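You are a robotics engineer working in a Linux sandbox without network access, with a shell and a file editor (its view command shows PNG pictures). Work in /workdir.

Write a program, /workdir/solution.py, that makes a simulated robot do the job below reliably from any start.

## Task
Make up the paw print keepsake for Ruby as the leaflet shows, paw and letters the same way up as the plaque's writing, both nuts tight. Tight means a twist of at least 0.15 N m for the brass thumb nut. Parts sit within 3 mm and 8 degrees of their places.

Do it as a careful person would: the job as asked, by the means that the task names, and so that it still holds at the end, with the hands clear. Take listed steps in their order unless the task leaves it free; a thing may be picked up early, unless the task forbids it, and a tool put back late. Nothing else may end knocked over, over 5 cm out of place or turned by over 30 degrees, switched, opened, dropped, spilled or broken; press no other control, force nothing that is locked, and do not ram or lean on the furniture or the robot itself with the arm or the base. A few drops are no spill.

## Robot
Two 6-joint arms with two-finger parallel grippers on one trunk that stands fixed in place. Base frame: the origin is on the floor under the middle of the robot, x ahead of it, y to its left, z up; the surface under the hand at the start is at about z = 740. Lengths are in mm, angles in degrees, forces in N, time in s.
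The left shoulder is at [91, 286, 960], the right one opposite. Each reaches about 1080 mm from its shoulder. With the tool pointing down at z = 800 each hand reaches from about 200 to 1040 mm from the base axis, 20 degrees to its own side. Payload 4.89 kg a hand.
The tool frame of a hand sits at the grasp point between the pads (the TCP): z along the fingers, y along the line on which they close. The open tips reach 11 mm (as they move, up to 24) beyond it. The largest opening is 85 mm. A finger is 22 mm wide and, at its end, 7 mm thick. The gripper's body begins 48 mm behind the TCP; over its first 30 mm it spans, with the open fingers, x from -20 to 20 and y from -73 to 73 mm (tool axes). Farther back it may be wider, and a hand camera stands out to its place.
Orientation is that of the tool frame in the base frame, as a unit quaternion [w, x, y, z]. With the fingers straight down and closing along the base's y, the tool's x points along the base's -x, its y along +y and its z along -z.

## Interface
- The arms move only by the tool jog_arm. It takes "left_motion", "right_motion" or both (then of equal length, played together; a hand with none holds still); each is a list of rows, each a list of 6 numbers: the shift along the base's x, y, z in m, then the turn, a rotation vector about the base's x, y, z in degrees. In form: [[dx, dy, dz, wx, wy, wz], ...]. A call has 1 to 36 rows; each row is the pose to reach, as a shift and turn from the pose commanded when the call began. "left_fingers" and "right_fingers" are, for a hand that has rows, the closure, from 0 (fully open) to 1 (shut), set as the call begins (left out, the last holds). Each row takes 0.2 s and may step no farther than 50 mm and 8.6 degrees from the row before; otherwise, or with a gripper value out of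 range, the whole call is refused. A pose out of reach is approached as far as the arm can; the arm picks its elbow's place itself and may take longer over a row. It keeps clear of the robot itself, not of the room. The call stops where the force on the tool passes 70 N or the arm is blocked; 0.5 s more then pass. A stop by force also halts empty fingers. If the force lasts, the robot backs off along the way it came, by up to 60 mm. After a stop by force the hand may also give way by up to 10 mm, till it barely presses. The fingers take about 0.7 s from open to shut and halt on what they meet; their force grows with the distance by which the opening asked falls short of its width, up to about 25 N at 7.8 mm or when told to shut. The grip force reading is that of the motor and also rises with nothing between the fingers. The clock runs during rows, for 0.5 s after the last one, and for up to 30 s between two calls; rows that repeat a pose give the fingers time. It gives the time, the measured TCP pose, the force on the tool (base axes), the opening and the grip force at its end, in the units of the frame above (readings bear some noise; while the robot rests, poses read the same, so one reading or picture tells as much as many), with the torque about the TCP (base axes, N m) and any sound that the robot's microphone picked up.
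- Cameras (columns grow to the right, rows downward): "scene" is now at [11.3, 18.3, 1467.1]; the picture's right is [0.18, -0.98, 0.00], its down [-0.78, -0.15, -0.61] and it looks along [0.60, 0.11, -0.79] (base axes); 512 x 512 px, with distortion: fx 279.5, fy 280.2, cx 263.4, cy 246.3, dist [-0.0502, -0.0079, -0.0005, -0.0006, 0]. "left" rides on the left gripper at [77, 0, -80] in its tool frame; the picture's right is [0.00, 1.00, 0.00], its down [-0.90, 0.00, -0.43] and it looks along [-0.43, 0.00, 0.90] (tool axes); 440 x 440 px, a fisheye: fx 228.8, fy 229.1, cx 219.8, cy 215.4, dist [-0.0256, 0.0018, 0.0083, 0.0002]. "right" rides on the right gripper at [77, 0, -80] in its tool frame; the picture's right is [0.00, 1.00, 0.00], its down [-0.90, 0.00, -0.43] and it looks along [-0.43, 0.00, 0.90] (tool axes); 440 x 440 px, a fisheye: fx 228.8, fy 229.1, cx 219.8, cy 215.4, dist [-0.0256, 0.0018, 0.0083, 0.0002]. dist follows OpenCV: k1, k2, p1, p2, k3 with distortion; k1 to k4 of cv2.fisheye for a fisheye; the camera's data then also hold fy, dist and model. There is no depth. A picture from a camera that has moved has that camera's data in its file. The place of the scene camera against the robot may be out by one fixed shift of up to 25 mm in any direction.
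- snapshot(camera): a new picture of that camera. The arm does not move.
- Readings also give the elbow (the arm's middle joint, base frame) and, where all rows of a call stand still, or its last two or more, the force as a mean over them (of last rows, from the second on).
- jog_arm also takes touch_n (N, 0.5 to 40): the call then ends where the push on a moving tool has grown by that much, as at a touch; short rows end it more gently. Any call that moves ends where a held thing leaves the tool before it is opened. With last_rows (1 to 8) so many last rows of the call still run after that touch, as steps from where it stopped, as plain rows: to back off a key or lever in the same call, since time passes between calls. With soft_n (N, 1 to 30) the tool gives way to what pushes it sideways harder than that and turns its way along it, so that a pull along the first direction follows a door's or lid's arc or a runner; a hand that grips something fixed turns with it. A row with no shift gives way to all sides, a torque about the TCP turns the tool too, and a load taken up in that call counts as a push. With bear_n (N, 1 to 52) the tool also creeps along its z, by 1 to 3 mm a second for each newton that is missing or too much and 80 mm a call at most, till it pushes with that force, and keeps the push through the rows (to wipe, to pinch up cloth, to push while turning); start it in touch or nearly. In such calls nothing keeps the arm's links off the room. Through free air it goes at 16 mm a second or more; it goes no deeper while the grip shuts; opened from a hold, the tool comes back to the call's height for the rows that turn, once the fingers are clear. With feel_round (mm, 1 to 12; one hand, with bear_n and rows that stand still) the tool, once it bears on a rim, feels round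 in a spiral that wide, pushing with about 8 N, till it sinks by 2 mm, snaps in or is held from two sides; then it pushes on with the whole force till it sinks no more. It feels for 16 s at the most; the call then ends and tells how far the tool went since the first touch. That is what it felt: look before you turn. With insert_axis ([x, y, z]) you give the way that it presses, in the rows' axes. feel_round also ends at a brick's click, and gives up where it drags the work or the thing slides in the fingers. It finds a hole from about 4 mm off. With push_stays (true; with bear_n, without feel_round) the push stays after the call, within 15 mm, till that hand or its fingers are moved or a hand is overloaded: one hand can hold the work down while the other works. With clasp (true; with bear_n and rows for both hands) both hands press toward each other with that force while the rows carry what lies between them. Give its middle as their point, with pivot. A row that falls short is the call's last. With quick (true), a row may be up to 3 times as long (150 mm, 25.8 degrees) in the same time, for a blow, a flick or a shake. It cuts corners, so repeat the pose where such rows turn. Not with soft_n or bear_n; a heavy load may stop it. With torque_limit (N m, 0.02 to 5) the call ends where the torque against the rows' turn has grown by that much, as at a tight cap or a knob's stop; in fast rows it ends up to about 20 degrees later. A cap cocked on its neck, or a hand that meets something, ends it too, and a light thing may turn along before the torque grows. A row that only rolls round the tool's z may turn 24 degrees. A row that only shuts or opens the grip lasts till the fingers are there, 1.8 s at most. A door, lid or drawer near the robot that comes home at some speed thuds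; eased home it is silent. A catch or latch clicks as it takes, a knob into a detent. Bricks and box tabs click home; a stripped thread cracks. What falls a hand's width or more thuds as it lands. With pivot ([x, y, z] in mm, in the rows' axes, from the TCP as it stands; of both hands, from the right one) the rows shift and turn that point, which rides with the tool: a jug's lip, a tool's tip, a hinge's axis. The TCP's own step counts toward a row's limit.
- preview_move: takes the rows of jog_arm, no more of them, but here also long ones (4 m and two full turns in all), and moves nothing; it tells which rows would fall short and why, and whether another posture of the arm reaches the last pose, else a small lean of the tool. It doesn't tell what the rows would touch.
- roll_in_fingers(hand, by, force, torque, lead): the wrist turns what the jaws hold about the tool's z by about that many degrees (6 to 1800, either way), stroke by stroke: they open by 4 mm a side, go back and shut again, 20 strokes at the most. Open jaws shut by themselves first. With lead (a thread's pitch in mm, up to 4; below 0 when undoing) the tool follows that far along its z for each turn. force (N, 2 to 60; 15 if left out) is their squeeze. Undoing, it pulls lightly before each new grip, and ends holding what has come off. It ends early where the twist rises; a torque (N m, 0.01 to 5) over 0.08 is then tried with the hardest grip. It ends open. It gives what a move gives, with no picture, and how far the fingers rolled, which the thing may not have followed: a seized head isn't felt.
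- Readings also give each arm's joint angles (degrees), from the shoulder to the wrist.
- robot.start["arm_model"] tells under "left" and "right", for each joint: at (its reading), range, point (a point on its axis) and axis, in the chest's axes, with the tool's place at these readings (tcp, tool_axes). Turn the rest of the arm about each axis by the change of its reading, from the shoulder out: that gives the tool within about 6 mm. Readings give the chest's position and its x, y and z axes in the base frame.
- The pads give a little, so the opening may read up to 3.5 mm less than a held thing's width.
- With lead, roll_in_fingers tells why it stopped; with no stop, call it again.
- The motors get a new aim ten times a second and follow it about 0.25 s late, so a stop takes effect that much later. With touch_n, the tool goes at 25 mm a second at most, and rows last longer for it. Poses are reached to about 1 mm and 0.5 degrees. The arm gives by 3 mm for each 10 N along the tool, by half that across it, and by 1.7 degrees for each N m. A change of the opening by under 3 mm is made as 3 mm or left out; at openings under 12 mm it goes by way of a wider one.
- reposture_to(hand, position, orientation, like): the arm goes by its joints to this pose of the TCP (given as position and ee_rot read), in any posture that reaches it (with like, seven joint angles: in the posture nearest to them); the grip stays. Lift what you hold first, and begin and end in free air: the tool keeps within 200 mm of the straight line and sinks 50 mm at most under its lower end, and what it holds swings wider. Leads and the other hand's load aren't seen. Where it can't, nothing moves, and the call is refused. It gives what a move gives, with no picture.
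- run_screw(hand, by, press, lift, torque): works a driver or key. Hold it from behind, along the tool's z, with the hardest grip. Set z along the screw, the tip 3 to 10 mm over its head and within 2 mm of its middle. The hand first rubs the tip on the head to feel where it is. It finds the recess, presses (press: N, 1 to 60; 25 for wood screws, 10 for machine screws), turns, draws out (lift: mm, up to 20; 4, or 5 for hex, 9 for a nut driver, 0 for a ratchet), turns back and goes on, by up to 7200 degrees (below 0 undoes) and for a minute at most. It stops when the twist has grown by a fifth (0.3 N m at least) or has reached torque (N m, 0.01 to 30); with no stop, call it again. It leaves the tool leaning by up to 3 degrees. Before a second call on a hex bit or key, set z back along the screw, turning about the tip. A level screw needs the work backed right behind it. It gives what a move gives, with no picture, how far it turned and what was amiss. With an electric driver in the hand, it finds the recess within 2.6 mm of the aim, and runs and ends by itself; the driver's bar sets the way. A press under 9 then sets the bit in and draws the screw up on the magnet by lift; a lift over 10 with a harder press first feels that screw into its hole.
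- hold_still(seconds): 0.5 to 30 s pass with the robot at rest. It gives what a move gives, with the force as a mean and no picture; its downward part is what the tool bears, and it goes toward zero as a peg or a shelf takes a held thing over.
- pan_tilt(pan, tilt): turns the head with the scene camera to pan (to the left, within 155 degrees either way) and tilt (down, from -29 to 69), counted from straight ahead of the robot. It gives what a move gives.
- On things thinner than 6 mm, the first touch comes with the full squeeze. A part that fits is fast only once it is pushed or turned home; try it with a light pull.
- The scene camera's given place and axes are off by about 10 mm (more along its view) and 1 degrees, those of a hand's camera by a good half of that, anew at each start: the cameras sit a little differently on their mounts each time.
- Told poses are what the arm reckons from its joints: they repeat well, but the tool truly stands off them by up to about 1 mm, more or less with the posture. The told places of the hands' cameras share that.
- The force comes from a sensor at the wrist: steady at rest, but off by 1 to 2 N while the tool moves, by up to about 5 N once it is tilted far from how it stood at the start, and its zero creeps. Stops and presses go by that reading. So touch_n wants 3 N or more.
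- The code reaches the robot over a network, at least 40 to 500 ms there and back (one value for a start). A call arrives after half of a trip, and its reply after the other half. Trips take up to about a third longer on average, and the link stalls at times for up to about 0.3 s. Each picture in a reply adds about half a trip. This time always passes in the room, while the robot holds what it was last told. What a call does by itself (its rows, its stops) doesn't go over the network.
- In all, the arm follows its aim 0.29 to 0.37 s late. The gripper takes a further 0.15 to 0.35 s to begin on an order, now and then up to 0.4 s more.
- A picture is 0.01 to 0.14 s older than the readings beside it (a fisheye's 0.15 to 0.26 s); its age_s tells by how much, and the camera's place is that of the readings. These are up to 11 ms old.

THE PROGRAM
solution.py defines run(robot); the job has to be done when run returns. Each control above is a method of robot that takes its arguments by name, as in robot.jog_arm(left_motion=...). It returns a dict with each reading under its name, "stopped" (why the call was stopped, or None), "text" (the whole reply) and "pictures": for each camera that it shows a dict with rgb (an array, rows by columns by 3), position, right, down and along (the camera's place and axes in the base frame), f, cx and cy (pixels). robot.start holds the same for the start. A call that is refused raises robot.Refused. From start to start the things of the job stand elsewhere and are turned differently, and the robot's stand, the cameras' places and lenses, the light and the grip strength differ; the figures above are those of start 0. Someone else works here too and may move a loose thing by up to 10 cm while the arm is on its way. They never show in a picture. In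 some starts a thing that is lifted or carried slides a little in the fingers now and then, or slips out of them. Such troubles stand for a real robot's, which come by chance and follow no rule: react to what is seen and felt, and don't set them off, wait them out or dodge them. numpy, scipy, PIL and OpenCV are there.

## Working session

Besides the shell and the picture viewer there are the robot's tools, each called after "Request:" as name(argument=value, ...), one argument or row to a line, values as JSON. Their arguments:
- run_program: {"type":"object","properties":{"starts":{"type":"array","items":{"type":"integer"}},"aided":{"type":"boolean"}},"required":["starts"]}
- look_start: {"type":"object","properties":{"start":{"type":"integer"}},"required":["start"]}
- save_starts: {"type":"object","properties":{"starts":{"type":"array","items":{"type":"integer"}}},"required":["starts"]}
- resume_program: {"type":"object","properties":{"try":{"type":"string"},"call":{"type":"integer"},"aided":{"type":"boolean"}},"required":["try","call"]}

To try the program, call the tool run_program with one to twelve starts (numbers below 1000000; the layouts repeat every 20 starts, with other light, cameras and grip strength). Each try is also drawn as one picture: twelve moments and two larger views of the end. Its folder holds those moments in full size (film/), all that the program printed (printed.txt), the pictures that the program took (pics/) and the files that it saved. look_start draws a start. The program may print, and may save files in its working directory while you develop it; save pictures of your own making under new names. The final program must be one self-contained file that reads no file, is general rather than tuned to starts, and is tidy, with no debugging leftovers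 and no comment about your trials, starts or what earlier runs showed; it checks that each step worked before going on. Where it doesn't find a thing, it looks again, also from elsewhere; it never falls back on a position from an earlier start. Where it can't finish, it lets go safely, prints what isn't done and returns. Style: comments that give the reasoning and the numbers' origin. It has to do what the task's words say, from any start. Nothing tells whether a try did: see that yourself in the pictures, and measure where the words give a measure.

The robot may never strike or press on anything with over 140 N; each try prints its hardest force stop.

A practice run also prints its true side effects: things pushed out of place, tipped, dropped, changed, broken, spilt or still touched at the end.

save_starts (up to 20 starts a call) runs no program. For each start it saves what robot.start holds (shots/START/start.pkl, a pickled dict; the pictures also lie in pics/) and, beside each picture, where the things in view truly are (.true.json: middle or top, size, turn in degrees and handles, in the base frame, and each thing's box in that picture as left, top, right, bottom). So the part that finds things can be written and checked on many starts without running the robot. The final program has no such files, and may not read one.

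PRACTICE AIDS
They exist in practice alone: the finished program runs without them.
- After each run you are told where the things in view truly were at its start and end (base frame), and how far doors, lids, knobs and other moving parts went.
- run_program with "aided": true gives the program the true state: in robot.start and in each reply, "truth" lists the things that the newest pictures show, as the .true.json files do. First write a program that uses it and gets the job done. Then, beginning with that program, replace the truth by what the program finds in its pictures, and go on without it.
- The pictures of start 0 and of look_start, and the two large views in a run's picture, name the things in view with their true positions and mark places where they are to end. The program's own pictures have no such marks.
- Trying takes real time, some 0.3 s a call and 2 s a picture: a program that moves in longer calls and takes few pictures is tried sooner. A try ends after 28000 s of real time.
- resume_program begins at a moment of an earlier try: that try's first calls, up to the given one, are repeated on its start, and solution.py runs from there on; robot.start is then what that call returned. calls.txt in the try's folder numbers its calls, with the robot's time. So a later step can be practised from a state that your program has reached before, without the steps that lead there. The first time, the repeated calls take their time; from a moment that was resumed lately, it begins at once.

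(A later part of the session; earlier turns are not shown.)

```bash
cd /workdir; sed -n 1,420p src/60_job.py
```

```text
# ---------------------------------------------------------------------------
# The job
# ---------------------------------------------------------------------------

CARRY = STUD_HEIGHT + 8  # a carried part's foot above the plaque: just over studs and nuts
TIGHT, MARGIN = 0.15, 0.03  # N m: the twist asked for, and three times the sensor's noise
TRIES = 16  # standing up a part that lies on its head takes five


class Job:
    def __init__(self, robot):
        self.robot = robot
        self.left, self.right = Hand(robot, "left"), Hand(robot, "right")
        self.plaque = self.work_spot = None
        self.trays = {}  # the corners of each hand's tray
        self.seated = []  # each part that is in its seat, with its pose in the plaque's frame
        self.home = None  # where the part in hand is to be set down if it can't be seated
        self.left_at = None  # where a part has just left the hand
        self.turned = False  # whether the last toppled part was only turned round
        self.attempt = self.crowded = 0  # tries at this step; grips in a row that found no room

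    def run(self):
        """The leaflet's steps in its order. The left tray has the paw and the letters."""
        self.insist(self.left, self.survey)
        self.insist(self.left, self.bring_plaque)
        for part in [Paw()] + [Block(letter) for letter in "RUBY"]:
            self.insist(self.left, self.install, part, POCKET_X[part.key])
        self.park(self.left)
        self.insist(self.right, self.calibrate)
        for part, x in [(Spacer(), x) for x in STUD_X] + [(Pane(), 0.0)] + [(Nut(), x) for x in STUD_X]:
            self.insist(self.right, self.install, part, x)
        self.insist(self.right, self.tighten, self.left)
        self.insist(self.left, self.tighten, self.right)

    def insist(self, hand, step, *details):
        """Do a step; after a trouble, let go and begin it anew."""
        for self.attempt in range(TRIES):
            try:
                return step(hand, *details)
            except Trouble as trouble:
                print(f"Try {self.attempt + 1} of {TRIES}: {trouble}.")
                self.let_go(self.left)
                self.let_go(self.right)
        raise Trouble(f"{TRIES} tries at one step failed")

    def park(self, hand):
        """Out of the head camera's view and the other hand's way."""
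        hand.rise(CLEAR_Z + 40)
        hand.go(pose(450, 560 * hand.out, 1020))

    # -- The table ----------------------------------------------------------

    def survey(self, hand):
        """Find the plaque and the trays with the head camera."""
        self.park(self.left)
        self.park(self.right)
        for pan, tilt in np.roll([(5, 42), (20, 48), (-10, 48), (5, 32), (5, 55)], -self.attempt, 0).tolist():
            self.robot.pan_tilt(pan=pan, tilt=tilt)
            view = View(self.robot.snapshot(camera="scene")["pictures"]["scene"])
            self.plaque, (trays, table) = spot_plaque(view, (750, 0), (450, 750)), spot_trays(view)
            if self.plaque is not None and len(trays) == 2:
                break
        else:
            raise Trouble("the plaque and its two trays are not to be seen")
        # The head camera may be out by several cm; the plaque, seen by hand, tells by how much.
        rough = self.plaque
        self.find_plaque(hand)
        shift = self.plaque[:3] - rough[:3]
        self.trays = {self.left: trays[0] + shift, self.right: trays[1] + shift}
        # The work spot is between the trays' fronts, and so near the robot's middle that each
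        # hand reaches the far stud with 80 mm to spare. The plaque needs 143 mm to turn in.
        y = np.clip(np.mean([tray[:, 1].mean() for tray in self.trays.values()]), -70, 70)
        tray_front = min(tray[:, 0].min() for tray in self.trays.values())
        table_front = np.percentile((table + shift)[np.abs(table[:, 1] - y) < 150, 0], 1)
        self.work_spot = pose(max(tray_front - 160, table_front + 70), y, PLAQUE_Z, -90)
        dbg('survey', rough, self.plaque, self.work_spot, tray_front, table_front)  # dev

    # -- The plaque ---------------------------------------------------------

    def on_plaque(self, x, z, yaw=0.0):
        return compose(self.plaque, pose(x, 0, z, yaw))

    def find_plaque(self, hand):
        """Look for the plaque from high up, round where it last was."""
        for dx, dy, z in ((0, 0, 930), (-80, 0, 1000), (0, 120, 1000), (0, -120, 1000)):
            hand.travel(hand.within_reach(pose(self.plaque[0] + 20 + dx, self.plaque[1] + dy, z)))
            view = hand.look()
            at = spot_plaque(view, view.eye, (320, 320))
            if at is not None:
                at, share = fit([view], plaque_outline, at, (0, 1, 2, 3), (12, 6, 3, 1.5))
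                dbg('find_plaque', at, share)  # dev
                at = way_up(view, at) if share > 0.4 else None
            if at is not None:
                self.plaque = pose(*at[:2], PLAQUE_Z, wrap(at[3]))
                return
        raise Trouble("the plaque is not to be seen")

    def calibrate(self, hand):
        """Fix the hand camera's true mount and the plaque's pose, both to about 0.2 mm."""
        self.find_plaque(hand)
        views, strays = [], []
        for dx, yaw, lean in ((-20, -hand.yaw, 0), (-20, 0, 0), (-40, 0, 20), (-20, hand.yaw, 0)):
            hand.travel(hand.within_reach(pose(self.plaque[0] + dx, self.plaque[1], 860, yaw, lean)))
            views.append(hand.look())
            strays.append(to_own(raised(views[-1].hand, -hand.lift), hand.reading("position")))
        mount, at, share = calibrate(views, self.plaque, plaque_shape(self.seated))
        dbg('calibrate', mount, at, share)  # dev
        if share < 0.6:
            raise Trouble("the views of the plaque disagree")
        self.plaque = raised(at, PLAQUE_Z - at[2])
        hand.mount, hand.lift = mount, hand.lift + PLAQUE_Z - at[2]
        # A camera may be told some mm off its nominal place in the hand. The position reading shows
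        # that; its own error of 1 mm cancels between the first view and the last, half a turn apart.
        hand.camera_at = hand.camera_at - (strays[0] + strays[-1]) / 2
        dbg('frame', hand.camera_at - CAMERA_AT, hand.lift)  # dev

    def track_plaque(self, view, in_the_way):
        """Bring the plaque's pose up to date; False if it is no longer there. The parts
        that may hide some of it come as pairs with their poses."""
        shape = plaque_shape(self.seated, [(part, compose(inverse(self.plaque), at)) for part, at in in_the_way])
        at, share = fit_long(view, shape, self.plaque, (0, 1, 3), (6, 3, 1.5))
        dbg('track', (at - self.plaque)[[0, 1, 3]], share)  # dev
        if share < 0.5:
            return False
        self.plaque = at
        return True

    def come_over(self, hand, goal, clear=CLEAR_Z, step=40.0):
        """Go to goal(), a pose that depends on the plaque's, and look. If someone has
        moved the plaque, find it again and follow it."""
        for _ in range(3):
            hand.travel(goal(), clear, step)
            view = hand.look()
            if self.track_plaque(view, [(hand.part, compose(view.hand, hand.held))] if hand.holds else []):
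                return view
            self.find_plaque(hand)
        raise Trouble("the plaque is not where it was seen")

    def at_work_spot(self):
        return apart(self.plaque, self.work_spot) < 30 and abs(wrap(self.plaque[3] - self.work_spot[3])) < 10

    def bring_plaque(self, hand):
        """Slide the plaque to the work spot, where both hands reach all of it. It is too
        wide for the jaws, so they pinch the wall between a letter's pocket and its edge."""
        self.calibrate(hand)
        if self.at_work_spot():
            return
        wall, middle = PLAQUE_HALF[1] - SQUARE_HALF, (PLAQUE_HALF[1] + SQUARE_HALF) / 2
        depth = tip_reach(wall) - 5  # the TCP above the plaque, with the tips 5 mm in
        grips = [pose(POCKET_X[c], middle * side, depth, yaw) for c in "RUBY" for side in (1, -1) for yaw in (0, 180)]
        grips = [g for g in grips if abs(compose(self.plaque, g)[3]) < 135]
        grips.sort(key=lambda g: abs(compose(self.plaque, g)[3] - compose(self.work_spot, g)[3]) + abs(g[0]))
        grip = next((g for g in np.roll(grips, -self.attempt, 0) if hand.reaches(raised(compose(self.plaque, g), 50))), None)
        if grip is None:
            raise Trouble("the plaque is out of reach")
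        hand.set_gap(wall + 10)
        self.come_over(hand, lambda: raised(compose(self.plaque, grip), 50))
        start = compose(self.plaque, grip)
        hand.move(raised(start, 10), 20)
        if hand.lower(start[2]) > 1.5:
            raise Trouble("the fingers did not get into the plaque's pocket")
        hand.set_gap(0)
        if abs(hand.gap - wall + 1) > 3:
            raise Trouble("the fingers missed the plaque's wall")
        # First straight out from between the trays, then round.
        pulled = start + pose(self.work_spot[0] - self.plaque[0], 0, 0)
        self.plaque = self.work_spot.copy()
        hand.move(pulled, 20)
        hand.move(compose(self.work_spot, grip), 20)
        self.let_go(hand)
        self.calibrate(hand)
        if not self.at_work_spot():
            raise Trouble("the plaque is not at the work spot")

    # -- Taking a part ------------------------------------------------------

    def loose(self, view, part):
        """Sightings of a kind of part, in the tray, on the table or on the plaque, but
        for those of what is in its seat."""
        def unseated(at):
            ray = unit(at[:3] - view.eye)
            return all(np.linalg.norm(np.cross(ray, to_base(self.plaque, seat[:3]) - view.eye)) > other.width / 2 + 2
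                       for other, seat in self.seated if other.key != "pane")

        for base, height in [(TABLE_Z, h) for h in part.floors] + [(PLAQUE_Z, h) for h in part.perches]:
            found = [at for at in part.sightings(view, view.eye, 220, base + height) if unseated(at)
                     and np.all(np.abs(to_own(self.plaque, at[:3])[:2]) < PLAQUE_HALF) == (base == PLAQUE_Z)]
            if found:
                break
        return found

    def find(self, hand, part):
        """A loose part, upright or toppled, and its rough pose. The hand looks where one has
        just left it, then over its tray, then between there and the plaque, then all round."""
        tray = self.trays[hand].mean(0)
        places = [tray, (tray + self.plaque[:3]) / 2, self.plaque[:3], self.lay_by(hand, part)[:3]]
        places += [tray + d for d in ((-130, 0, 0), (0, -130, 0), (0, 130, 0), (100, 0, 0))]
        left_at, self.left_at = self.left_at, None
        for place in places if left_at is None else [left_at] + places:
            place = place + ((0, 0, 0), (-35, 20, 0), (10, -25, 0))[self.attempt % 3]  # lamps glare elsewhere
            # The camera stands 77 mm behind the TCP and sees a little more ahead than behind.
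            hand.travel(hand.within_reach(pose(place[0], place[1] - 55 * hand.out, 915, hand.yaw)))
            if hand.gap < 80:
                hand.set_gap(85)
            view, toppled = hand.look(), part.toppled()
            found = [(part, at) for at in self.loose(view, part)]
            if toppled and (left_at is not None or not found):
                found += [(toppled, at) for at in self.loose(view, toppled) if all(apart(at, f[1]) > 15 for f in found)]
            dbg('find', part.key, [(type(k).__name__, f[:4]) for k, f in found])  # dev
            if found:
                return found[self.attempt % len(found)] if left_at is None else min(found, key=lambda f: apart(f[1], left_at))
        raise Trouble(f"the {part.name} is not to be seen")

    def lay_by(self, hand, part):
        """A small part's pose on the bare table beyond the plaque's end, where the fingers have
        room all round. Each try has its own spot, as its twin may still lie on the last one."""
        return self.work_spot + pose(0, (240 + 45 * (self.attempt % 3)) * hand.out, TABLE_Z + part.height - PLAQUE_Z)

    def grip_on(self, part, at, yaw, lean=0.0, aside=0.0):
        """The hand's pose that takes a part. A leaning finger's corner is its lowest point."""
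        foot = to_base(at, [0, 0, -part.height / 2]) - [0, 0, part.height / 2]  # were it level
        tips = to_base(pose(*foot, yaw), [-aside, 0, part.grip_z + 11 * np.sin(np.radians(lean))])
        return compose(pose(*tips, yaw, lean), pose(0, 0, tip_reach(part.width)))

    def choose_grip(self, hand, part, at):
        """A yaw, a lean and an aside with which the hand reaches the part. On a tilted part
        the jaws close along a level line. Where they found no room, they try the next way."""
        turns = sorted(part.turns, key=lambda turn: round(5 * abs(axes(compose(at, pose(0, 0, 0, turn)))[2, 1])))
        ways = [(yaw, aside) for aside, turn in np.roll(list(product(part.asides, turns)), -self.crowded, 0)
                for yaw in sorted(wrap(at[3] + turn + np.array([0, 180])), key=lambda yaw: abs(yaw - hand.yaw))]
        # With room to spare if can be, so that the arm is not at full stretch.
        for spare, lean, (yaw, aside) in product((8, 0), (0, 12, 24), ways):
            if abs(yaw) < 135 and hand.reaches(self.grip_on(part, at, yaw, lean, aside) + pose(spare, 0, 45)):
                return yaw, lean, aside
        raise Trouble(f"the {part.name} is out of reach")

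    def take(self, hand, part, grip):
        """Feel down to the pose `grip` and shut the fingers on the part."""
        hand.set_gap(part.width + 12)
        hand.travel(raised(grip, 35))
        self.crowded += 1
        if hand.lower(grip[2]) > 1.5:
            raise Trouble(f"the fingers met something beside the {part.name}")
        hand.set_gap(0)
        hand.part = part
        if not hand.holds:
            raise Trouble(f"the fingers missed the {part.name}")
        self.crowded = 0

    def pick(self, hand, wanted):
        """Take a part, and see how it lies in the fingers."""
        part, rough = self.find(hand, wanted)
        rough = pose(*rough[:4])
        if not part.symmetry:
            rough[3] = hand.yaw
        yaw, lean, aside = self.choose_grip(hand, part, rough)
        hand.travel(hand.within_reach(pose(*to_base(pose(*rough[:3], yaw), [77, 0, 0])[:2], CLEAR_Z, yaw)))
        views = [hand.look()]
        hand.travel(raised(self.grip_on(part, rough, yaw, lean, aside), 35))
        at, share = part.locate(views + [hand.look()], rough)
        dbg('located', part.key, at, share, yaw, lean, aside)  # dev
        if share < part.fair:
            raise Trouble(f"the {part.name} is not where it was seen")
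        yaw += wrap(at[3] - rough[3])
        if tilt(at) > 5:
            yaw, lean, aside = self.choose_grip(hand, part, at)
        grip = self.grip_on(part, at, yaw, lean, aside)
        self.take(hand, part, grip)
        level = pose(*to_base(at, [0, 0, -part.height / 2]), at[3]) + pose(0, 0, part.height / 2)
        hand.held = compose(inverse(grip), level if part.symmetry else pose(*level[:3], yaw))
        if part is not wanted:
            self.home = self.upright(hand, lean)
            raise Trouble(f"the {part.name} lies on its side")
        # A nut does not show its tilt, so after a trouble it is taken only from where it was set down.
        doubtful = isinstance(part, Nut) and self.attempt > 0 and apart(at, self.home) > 20
        self.home = at if isinstance(part, Pane) else self.lay_by(hand, part)
        if abs(compose(self.home, inverse(hand.held))[3]) > 135:
            self.home[3] += 180
        # Between its neighbours on the plaque there is room for the fingers one way only.
        awkward = tilt(at) > 5 or abs(wrap(hand.held[3], 180)) > 10 or lean or aside
        if doubtful or awkward and not isinstance(part, Pane):
            raise Trouble(f"the {part.name} has to be set down for a better grip")
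        view = hand.look()
        at, share = part.fit([view], compose(view.hand, hand.held))
        dbg('gripped', (at - level)[[0, 1, 3]], share, compose(inverse(view.hand), at), hand.gap)  # dev
        if share < part.fair:
            raise Trouble(f"the {part.name} does not show in the fingers")
        hand.held = compose(inverse(view.hand), at)

    def upright(self, hand, lean):
        """Where to set down the toppled part in the hand. The wrist tips over by 60 degrees, away from
        the plaque, which brings up the wall that faces the camera; past 45 the part falls on by itself.
        If that is the wrong wall, it is first only turned round. If both are, it lies on its head."""
        view = hand.look()
        self.turned = not (self.turned or hand.part.faces_camera(view, compose(view.hand, hand.held)))
        at = compose(pose(0, 0, 0, -hand.yaw, lean if self.turned else lean - 60), hand.held)
        return pose(*self.lay_by(hand, hand.part)[:3], *at[3:]) - pose(0, 0, 8)  # the touch ends the way down

    def let_go(self, hand):
        """Leave the hand empty, open and clear. A part in it is set down at its home."""
        if hand.holds:
            back, high = compose(self.home, inverse(hand.held)), self.carrying(hand)
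            with suppress(Trouble):  # even then it is set down, not dropped
                hand.travel(raised(back, high - back[2]), high, 25)
            if hand.holds:
                hand.lower(back[2] - 1)
        if hand.part is not None:
            hand.part, self.left_at = None, hand.aim[:3]
        if hand.gap < 70:
            hand.set_gap(hand.gap + 12)
        hand.rise(CLEAR_Z)

    # -- Seating a part -----------------------------------------------------

    def placing(self, hand, x, foot):
        """The hand's pose that holds its part at that x on the plaque, the foot that far above it."""
        def turned(turn):
            return compose(self.on_plaque(x, foot + hand.part.height, turn), inverse(hand.held))

        if not hand.part.symmetry:
            return turned(180 if x < 0 else 0)  # the camera over the plaque, which it has to follow
        return min(map(turned, np.arange(0, 360, 360 if hand.part.symmetry == 360 else 180)), key=lambda p: abs(p[3] - hand.yaw))

    def carrying(self, hand):
        """The hand's height for carrying its part."""
        return self.placing(hand, 0, CARRY + hand.part.droop)[2]

    def hover(self, hand, x, foot):
        """Carry the part there, and allow for how it has slid in the fingers."""
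        part = hand.part
        for higher in (0, 12):  # its edges may happen to fall on others in one picture
            view = self.come_over(hand, lambda: self.placing(hand, x, foot + higher), self.carrying(hand), 25)
            if not hand.holds:
                raise Trouble(f"the {part.name} slipped out")
            before = compose(view.hand, hand.held)
            now = part.follow(view, before)
            dbg('hover', None if now is None else compose(inverse(before), now), hand.gap)  # dev
            if now is not None:
                break
        if now is None:
            raise Trouble(f"the {part.name} does not show in the fingers")
        if not isinstance(part, Pane):
            if apart(now, before) < part.blur and abs(now[3] - before[3]) < 1.5:
                return
            # A small part shows where it lies, but not how far off. It slides by its weight,
            # so it is taken to be where that line of sight passes below its old place.
            now[:3] = view.eye + (now[:3] - view.eye) * apart(before, view.eye) / apart(now, view.eye)
            in_grip = to_own(view.hand, now[:3])[2] + tip_reach(part.width)
            dbg('slid', now - before, in_grip)  # dev
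            if now[2] > before[2] + part.blur or in_grip < 3.5:
                raise Trouble(f"the {part.name} slid too far in the fingers")
        hand.held = compose(inverse(view.hand), now)

    def gauge_nut(self, hand, x):
        """Brass mirrors too much to show its height well, and the slanted view turns that
        into an error sideways. So the nut touches the pane beside the stud, then is seen anew."""
        beside = x - np.sign(x) * 28
        self.hover(hand, beside, CARRY)
        hand.move(self.placing(hand, beside, PANE_TOP + 6), 10)
        short = hand.lower(self.placing(hand, beside, PANE_TOP - 4)[2]) - 4
        if not -3.3 < short < 5:
            raise Trouble("the thumb nut did not meet the pane as it should")
        hand.held[2] -= short
        hand.rise(self.placing(hand, beside, CARRY)[2])
        view = hand.look()
        at, share = hand.part.fit([view], compose(view.hand, hand.held), (), (6, 3, 1.5))
        dbg('gauge', short, compose(inverse(view.hand), at) - hand.held, share)  # dev
        hand.held = compose(inverse(view.hand), at)

    def insert(self, hand, x):
        """Lower the held part into its seat; False if it stays out."""
        part = hand.part
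        self.hover(hand, x, part.entry + 8)
        hand.settle(self.placing(hand, x, part.entry + 2), to_base(hand.held, [[g, 0, -part.height] for g in part.guides]))
        z = self.placing(hand, x, part.rest)[2]
        hand.lower(z - 1)
        dbg('lowered', hand.pose - self.placing(hand, x, part.rest), hand.reading('force'))  # dev
        # A stud can catch a part twice: on its tip, and on a step 11 mm further down. The pane
        # may hang on one step and yet let the hand come down, so it is always felt home.
        for run in range(2):
            if hand.pose[2] - z > part.sink or isinstance(part, Pane) and run == 0:
                hand.feel()
                dbg('felt', hand.pose - self.placing(hand, x, part.rest), hand.reading('force'))  # dev
        return hand.pose[2] - z < part.sink

    def install(self, hand, part, x):
        """Take a part and put it in its seat, at that x on the plaque."""
        self.pick(hand, part)
        if isinstance(part, Nut):
            self.gauge_nut(hand, x)
        elif not isinstance(part, Spacer):
            self.hover(hand, x, CARRY + part.droop)
        if not any(self.insert(hand, x) for _ in range(3)):
            raise Trouble(f"the {part.name} does not go into its seat")
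        hand.part = None
        if isinstance(part, Nut):
            self.run_down(hand, part)
        hand.set_gap(part.width + 12)
        hand.rise(hand.aim[2] + 40)
        self.inspect(hand, part, pose(x, 0, (PANE_TOP if isinstance(part, Nut) else part.rest) + part.height))

    def inspect(self, hand, part, seat):
        """See that a part lies in its seat. Glare or an edge behind it may spoil a view, so there are three."""
        start, ends = hand.aim, [[g, 0, 0] for g in part.guides]
        for back in (0, 30, -30):
            hand.move(compose(start, pose(-back, 0, abs(back) / 2)))
            view = hand.look()
            if not self.track_plaque(view, [(part, compose(self.plaque, seat))]):
                view = self.come_over(hand, lambda: self.on_plaque(seat[0], 100, 180 if seat[0] < 0 else 0))
            at = part.follow(view, compose(self.plaque, seat))
            at = None if at is None else compose(inverse(self.plaque), at)
            dbg('seated', part.key, None if at is None else at - seat)  # dev
            if at is not None and np.abs(to_base(at, ends) - to_base(seat, ends)).max() < 2.5 and abs(at[3]) < 4:
                self.seated.append((part, at))
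                return
        raise Trouble(f"the {part.name} does not show in its seat")

    # -- The nuts -----------------------------------------------------------
```

```bash
cd /workdir; sed -n 420,490p src/60_job.py; cat dev/hooks.py; cat dev/exp_lib.py; cat dev/exp_a.py; cat dev/nutyaw.py; cat dev/mkstate.py; cat dev/sum.sh
```

```text
    # -- The nuts -----------------------------------------------------------

    def run_down(self, hand, nut):
        """Spin a nut down till it bears on the pane, six turns and 6 mm away. The twist is
        kept well under the 0.17 N m at which the loose plaque would turn along."""
        # Half a turn catches the thread. Then the fingers take the flats' whole height, as from
        # higher up they would slip over the dome; two turns bring their tips to 2 mm off the pane.
        low = pose(*compose(hand.pose, hand.held)[:2], PLAQUE_Z + PANE_TOP + 4 + tip_reach(nut.width), hand.aim[3])
        hand.screw(hand.aim, 180, 0.1)
        for _ in range(6):
            hand.set_gap(nut.width + 15)
            if hand.screw(low, 720, 0.1):
                return hand.move(low)
        raise Trouble("the thumb nut does not draw tight")

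    def tighten(self, hand, helper):
        """Tighten the nut on the hand's side, while the helper keeps the plaque from turning.
        Each hand first sees the plaque for itself, as the two arms' figures differ by a mm or two."""
        nut = Nut()
        self.park(helper)
        self.come_over(hand, lambda: self.on_plaque(0, 100, hand.yaw + 90))
        at = self.on_plaque(-STUD_X[1] * hand.out, PANE_TOP + nut.height)
        self.park(hand)

        # The helper's fingers straddle the pane's other end, their tips halfway down the spacer.
        self.come_over(helper, lambda: self.on_plaque(0, 100, helper.yaw + 90))
        brace = self.on_plaque(77 * hand.out, Spacer.height / 2 + tip_reach(Pane.width), helper.yaw + 90)
        helper.set_gap(Pane.width + 16)
        helper.travel(raised(brace, 22))
        if helper.lower(brace[2]) > 1.5:
            raise Trouble("the fingers did not get round the pane")
        helper.set_gap(Pane.width + 3)

        grip = self.grip_on(nut, at, hand.yaw + 30)
        hand.set_gap(nut.width + 16)
        hand.travel(raised(grip, 35), CLEAR_Z + 40)
        now = nut.follow(hand.look(), at)
        dbg('nut', None if now is None else (now - at)[:2])  # dev
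        if now is None or apart(now, at) > 2.5:
            raise Trouble("the thumb nut is not where it was seen")
        hand.move(raised(grip, 14), 20)
        if hand.lower(grip[2]) > 1.5:
            raise Trouble("the fingers did not get round the thumb nut")
        # A nut may catch and then run on for half a turn, so one high reading proves nothing.
        # On a nut that stands, the pads ride over a corner every 30 degrees, at 0.2 to 0.3 N m.
        # It counts as tight once it has held against six corners in a row. A weak grip may
        # slip within the margin, so that shrinks with each try, which is two turns of the hand.
        corners = []
        while len(corners) < 6 or min(corners[-6:]) < TIGHT + MARGIN / (1 + self.attempt):
            if len(corners) >= 24:
                raise Trouble("the thumb nut does not hold its twist")
            corners += list(hand.twist(grip, nut.width).reshape(3, 6).max(1))
        print(f"The {hand.side} nut holds {min(corners[-6:]):.2f} N m.")
        self.let_go(hand)
        self.let_go(helper)


def run(robot):
    job = Job(robot)
    try:
        job.run()
        print("The keepsake is made up and both nuts are tight.")
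    except Trouble as trouble:
        print(f"Not finished: {trouble}.")
    for hand in (job.left, job.right):
        job.let_go(hand)
        job.park(hand)


import pickle, time, sys, traceback
np.set_printoptions(precision=2, suppress=True, linewidth=200)
LOG = []
STATE = {'t': 0, 'job': None, 'n': 0}
def dbg(*a):
    with open('dbg.txt', 'a') as f:
        _print(f"[{STATE['t']:.0f} #{len(LOG)-1} c{STATE['n']}]", *[round(float(x), 2) if isinstance(x, (float, np.floating)) else x for x in a], file=f)
_print = print
def print(*a):
    dbg('PRINT', *a); _print(*a)
class Spy:
    def __init__(self, robot): self.robot = robot; self.start = robot.start; self.last = None; self.n = 0
    def __getattr__(self, name):
        f = getattr(self.robot, name)
        def call(**kw):
            r = f(**kw); self.last = r; self.n += 1; STATE['n'] = self.n
            if r.get('t') is not None: STATE['t'] = r['t']
            if name != 'preview_move':
                s = r.get('stopped')
                if s and 'changed by as much' not in s and 'rose to the torque' not in s: dbg('STOP', name, s[:200])
                extra = [l for l in r['text'].split('\n') if 'heard' in l.lower() or 'thud' in l or 'click' in l]
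                if extra: dbg('SOUND', extra)
            return r
        return call
_look = Hand.look
def look(self):
    v = _look(self); j = STATE['job']
    LOG.append(dict(name=sys._getframe(1).f_code.co_name, pic={k: x for k, x in v.lens.items() if k != 'rgb'}, gap=v.gap, mount=self.mount.copy(),
                    lift=self.lift, told_at=self.camera_at.copy(), side=self.side, t=STATE['t'], call=self.robot.n, truth=self.robot.last.get('truth'),
                    plaque=None if j is None or j.plaque is None else j.plaque.copy(), seated=[] if j is None else [(p.key, at.copy()) for p, at in j.seated],
                    part=getattr(self, 'part', None) and self.part.key, held=None if getattr(self, 'held', None) is None else self.held.copy()))
    return v
Hand.look = look
_init = Job.__init__
def init(self, robot):
    _init(self, robot); STATE['job'] = self
Job.__init__ = init
_run = run
def run(robot):
    try: _run(Spy(robot))
    finally: pickle.dump(LOG, open('log.pkl', 'wb'))


ANG = {}
def nuts(job):
    tr = []
    for c in ('left', 'right'): tr += job.robot.snapshot(camera=c)['truth']
    p = [t for t in tr if 'plaque' in t['name']][0]; out = []
    for side, x in (('left', STUD_X[0]), ('right', STUD_X[1])):
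        ts = [t for t in tr if 'thumb' in t['name'] and apart(t['centre'], job.on_plaque(x, 0)) < 25]
        if ts:
            a = ts[0]['yaw'] - p['yaw']
            tot, last = ANG.get(side, (None, None))
            tot = (-wrap(a, 180) if tot is None else tot + wrap(last - a)); ANG[side] = (tot, a)
            out.append((side, int(tot), ts[0]['foot_top_z'][0]))
    pn = [t for t in tr if 'pane' in t['name']]
    pw = [t['yaw'] - p['yaw'] for t in tr if 'paw' in t['name']]; sp = [t['foot_top_z'] for t in tr if 'spacer' in t['name']]
    dbg('STATE', out, pn[0]['foot_top_z'] if pn else None, p['yaw'], 'paw', pw[:1], sp[:2])

def setup(self, hand, helper):
    nut = Nut()
    self.park(helper)
    self.come_over(hand, lambda: self.on_plaque(0, 100, hand.yaw + 90))
    at = self.on_plaque(-STUD_X[1] * hand.out, PANE_TOP + nut.height)
    self.park(hand)
    self.come_over(helper, lambda: self.on_plaque(0, 100, helper.yaw + 90))
    brace = self.on_plaque(77 * hand.out, 12.5 + tip_reach(Pane.width), helper.yaw + 90)
    helper.set_gap(Pane.width + 16); helper.travel(raised(brace, 22)); helper.lower(brace[2]); helper.set_gap(Pane.width + 3)
    grip = self.grip_on(nut, at, hand.yaw + 30)
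    hand.set_gap(nut.width + 16); hand.travel(raised(grip, 35), CLEAR_Z + 40); hand.move(raised(grip, 14), 20); hand.lower(grip[2])
    return grip

def untwist(hand, start):
    start = start - pose(0, 0, 0, 90)
    hand.move(start); zero, tw = hand.reading('torque')[2], []
    hand.set_gap(0)
    for turn in range(5, 95, 5):
        hand.play([start + pose(0, 0, 0, turn)] * 2); tw.append(hand.reading('torque')[2] - zero)
    hand.set_gap(42); dbg('untwist', np.round(np.array(tw) * 100).astype(int).tolist())

def work(self, hand, plan):
    helper = self.right if hand is self.left else self.left
    grip = setup(self, hand, helper); dbg('WORK', hand.side); nuts(self)
    for s in plan:
        hand.twist(grip, 26) if s == '+' else untwist(hand, grip)
        nuts(self)
    self.let_go(hand); self.let_go(helper)

def press(self, helper, force, x=0.0):
    helper.set_gap(0)
    p = self.on_plaque(x, PANE_TOP + tip_reach(0), helper.yaw + 90)
    helper.travel(raised(p, 15)); helper.lower(p[2] - 1)
    helper.play([helper.aim] * 15, bear_n=force, push_stays=True); dbg('STATE press', helper.reading('force'))

def setup2(self, hand, helper, force):
    nut = Nut()
    self.park(helper)
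    self.come_over(hand, lambda: self.on_plaque(0, 100, hand.yaw + 90))
    at = self.on_plaque(-STUD_X[1] * hand.out, PANE_TOP + nut.height)
    self.park(hand)
    self.come_over(helper, lambda: self.on_plaque(0, 100, helper.yaw + 90))
    press(self, helper, force, 5 * hand.out)
    grip = self.grip_on(nut, at, hand.yaw + 30)
    hand.set_gap(nut.width + 16); hand.travel(raised(grip, 35), CLEAR_Z + 40); hand.move(raised(grip, 14), 20); hand.lower(grip[2])
    return grip

def probe(self, hand, grip, shift=(0, 0, 0), moment=(0, 0), steps=12, sign=1):
    """shift in the plaque's frame with +x = inward; moment = turn about the plaque's (inward, across) axes"""
    R = axes(self.plaque) @ np.diag([hand.out, hand.out, 1])
    start = grip if sign > 0 else grip - pose(0, 0, 0, 90)
    hand.move(start); zero = hand.reading('torque')[2]; f0 = np.array(hand.reading('force')); tw = []; fs = []
    hand.set_gap(0)
    for k in range(steps + 1):
        p = start - pose(0, 0, 0, 5 * k * sign)
        p = pose_from(p[:3] + R @ shift, Rotation.from_rotvec(R @ [*moment, 0], degrees=True).as_matrix() @ axes(p))
        p[3] = start[3] + wrap(p[3] - start[3])
        hand.play([p] * 2); tw.append(hand.reading('torque')[2] - zero); fs.append((hand.reading('force') - f0) @ R)
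    hand.set_gap(42)
    dbg('twist', sign, shift, moment, np.round(np.array(tw) * 100).astype(int).tolist(), 'F', np.round(np.mean(fs, 0), 1)); nuts(self)
def gather(self):
    restore(self); self.left.look(); self.right.look()
    hand, helper = self.left, self.right
    grip = setup2(self, hand, helper, 50); nuts(self)
    for k in range(3): probe(self, hand, grip, steps=12)
    for shift in ((4, 0, 0), (-4, 0, 0), (0, 4, 0), (0, -4, 0), (0, 0, 3), (0, 0, -2)): probe(self, hand, grip, shift)
    for moment in ((0, 3), (0, -3)): probe(self, hand, grip, moment=moment)
    helper.aim = helper.pose
    self.let_go(hand); self.let_go(helper)
Job.run = gather
import sys; sys.path.insert(0,'dev')
from lib import *
for r in sys.argv[1:]:
    print(r)
    L=log(r)
    for i,e in enumerate(L):
        ns=[t for t in T(e,'thumb') if t['centre'][2]>785]; p=T(e,'plaque')
        if ns and p and e['name'] in('inspect','tighten','come_over'): print(' ',i,e['name'],e['call'],[(t['centre'],round(wrap(t['yaw']-p[0]['yaw'])),t.get('foot_top_z')) for t in ns])
# usage: mkstate.py RUN idx  -> tmp/state.py (restores a Job at that log entry)
import sys; sys.path.insert(0,'dev')
from lib import *
L=log(sys.argv[1]); i=int(sys.argv[2]); e=L[i]
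hands={s:[x for x in L[:i+1] if x['side']==s][-1] for s in('left','right')}
f=lambda a:'np.array(%r)'%np.round(a,3).tolist()
o='\n\ndef restore(job):\n    kinds={"paw":Paw(),"spacer":Spacer(),"pane":Pane(),"nut":Nut(),**{c:Block(c) for c in "RUBY"}}\n'
o+=f'    job.plaque={f(e["plaque"])}; job.work_spot=job.plaque.copy(); job.home=job.plaque.copy()\n'
o+='    job.seated=['+','.join(f'(kinds["{k}"],{f(a)})' for k,a in e['seated'])+']\n'
for s,h in hands.items(): o+=f'    h=job.{s}; h.mount={f(h["mount"])}; h.lift={float(h["lift"])}; h.camera_at={f(h.get("told_at",CAMERA_AT))}\n'
tr=[t for x in L for t in T(x,'tray')]; l=max(tr,key=lambda t:t['centre'][1]); r=min(tr,key=lambda t:t['centre'][1])
o+=f'    job.trays={{job.left:np.array([{l["centre"]}]),job.right:np.array([{r["centre"]}])}}\n'
open('tmp/state.py','w').write(o); print('call',e['call'],e['name'],[k for k,_ in e['seated']])
#!/bin/bash
# summary of troubles per run
for d in /workdir/runs/$1_start*; do echo "== $(basename $d) $(tail -1 $d/dbg.txt | cut -c1-90)"; grep -E "${2:-PRINT Try|STOP|SOUND|resync}" $d/dbg.txt | cut -c1-${3:-150}; done
```

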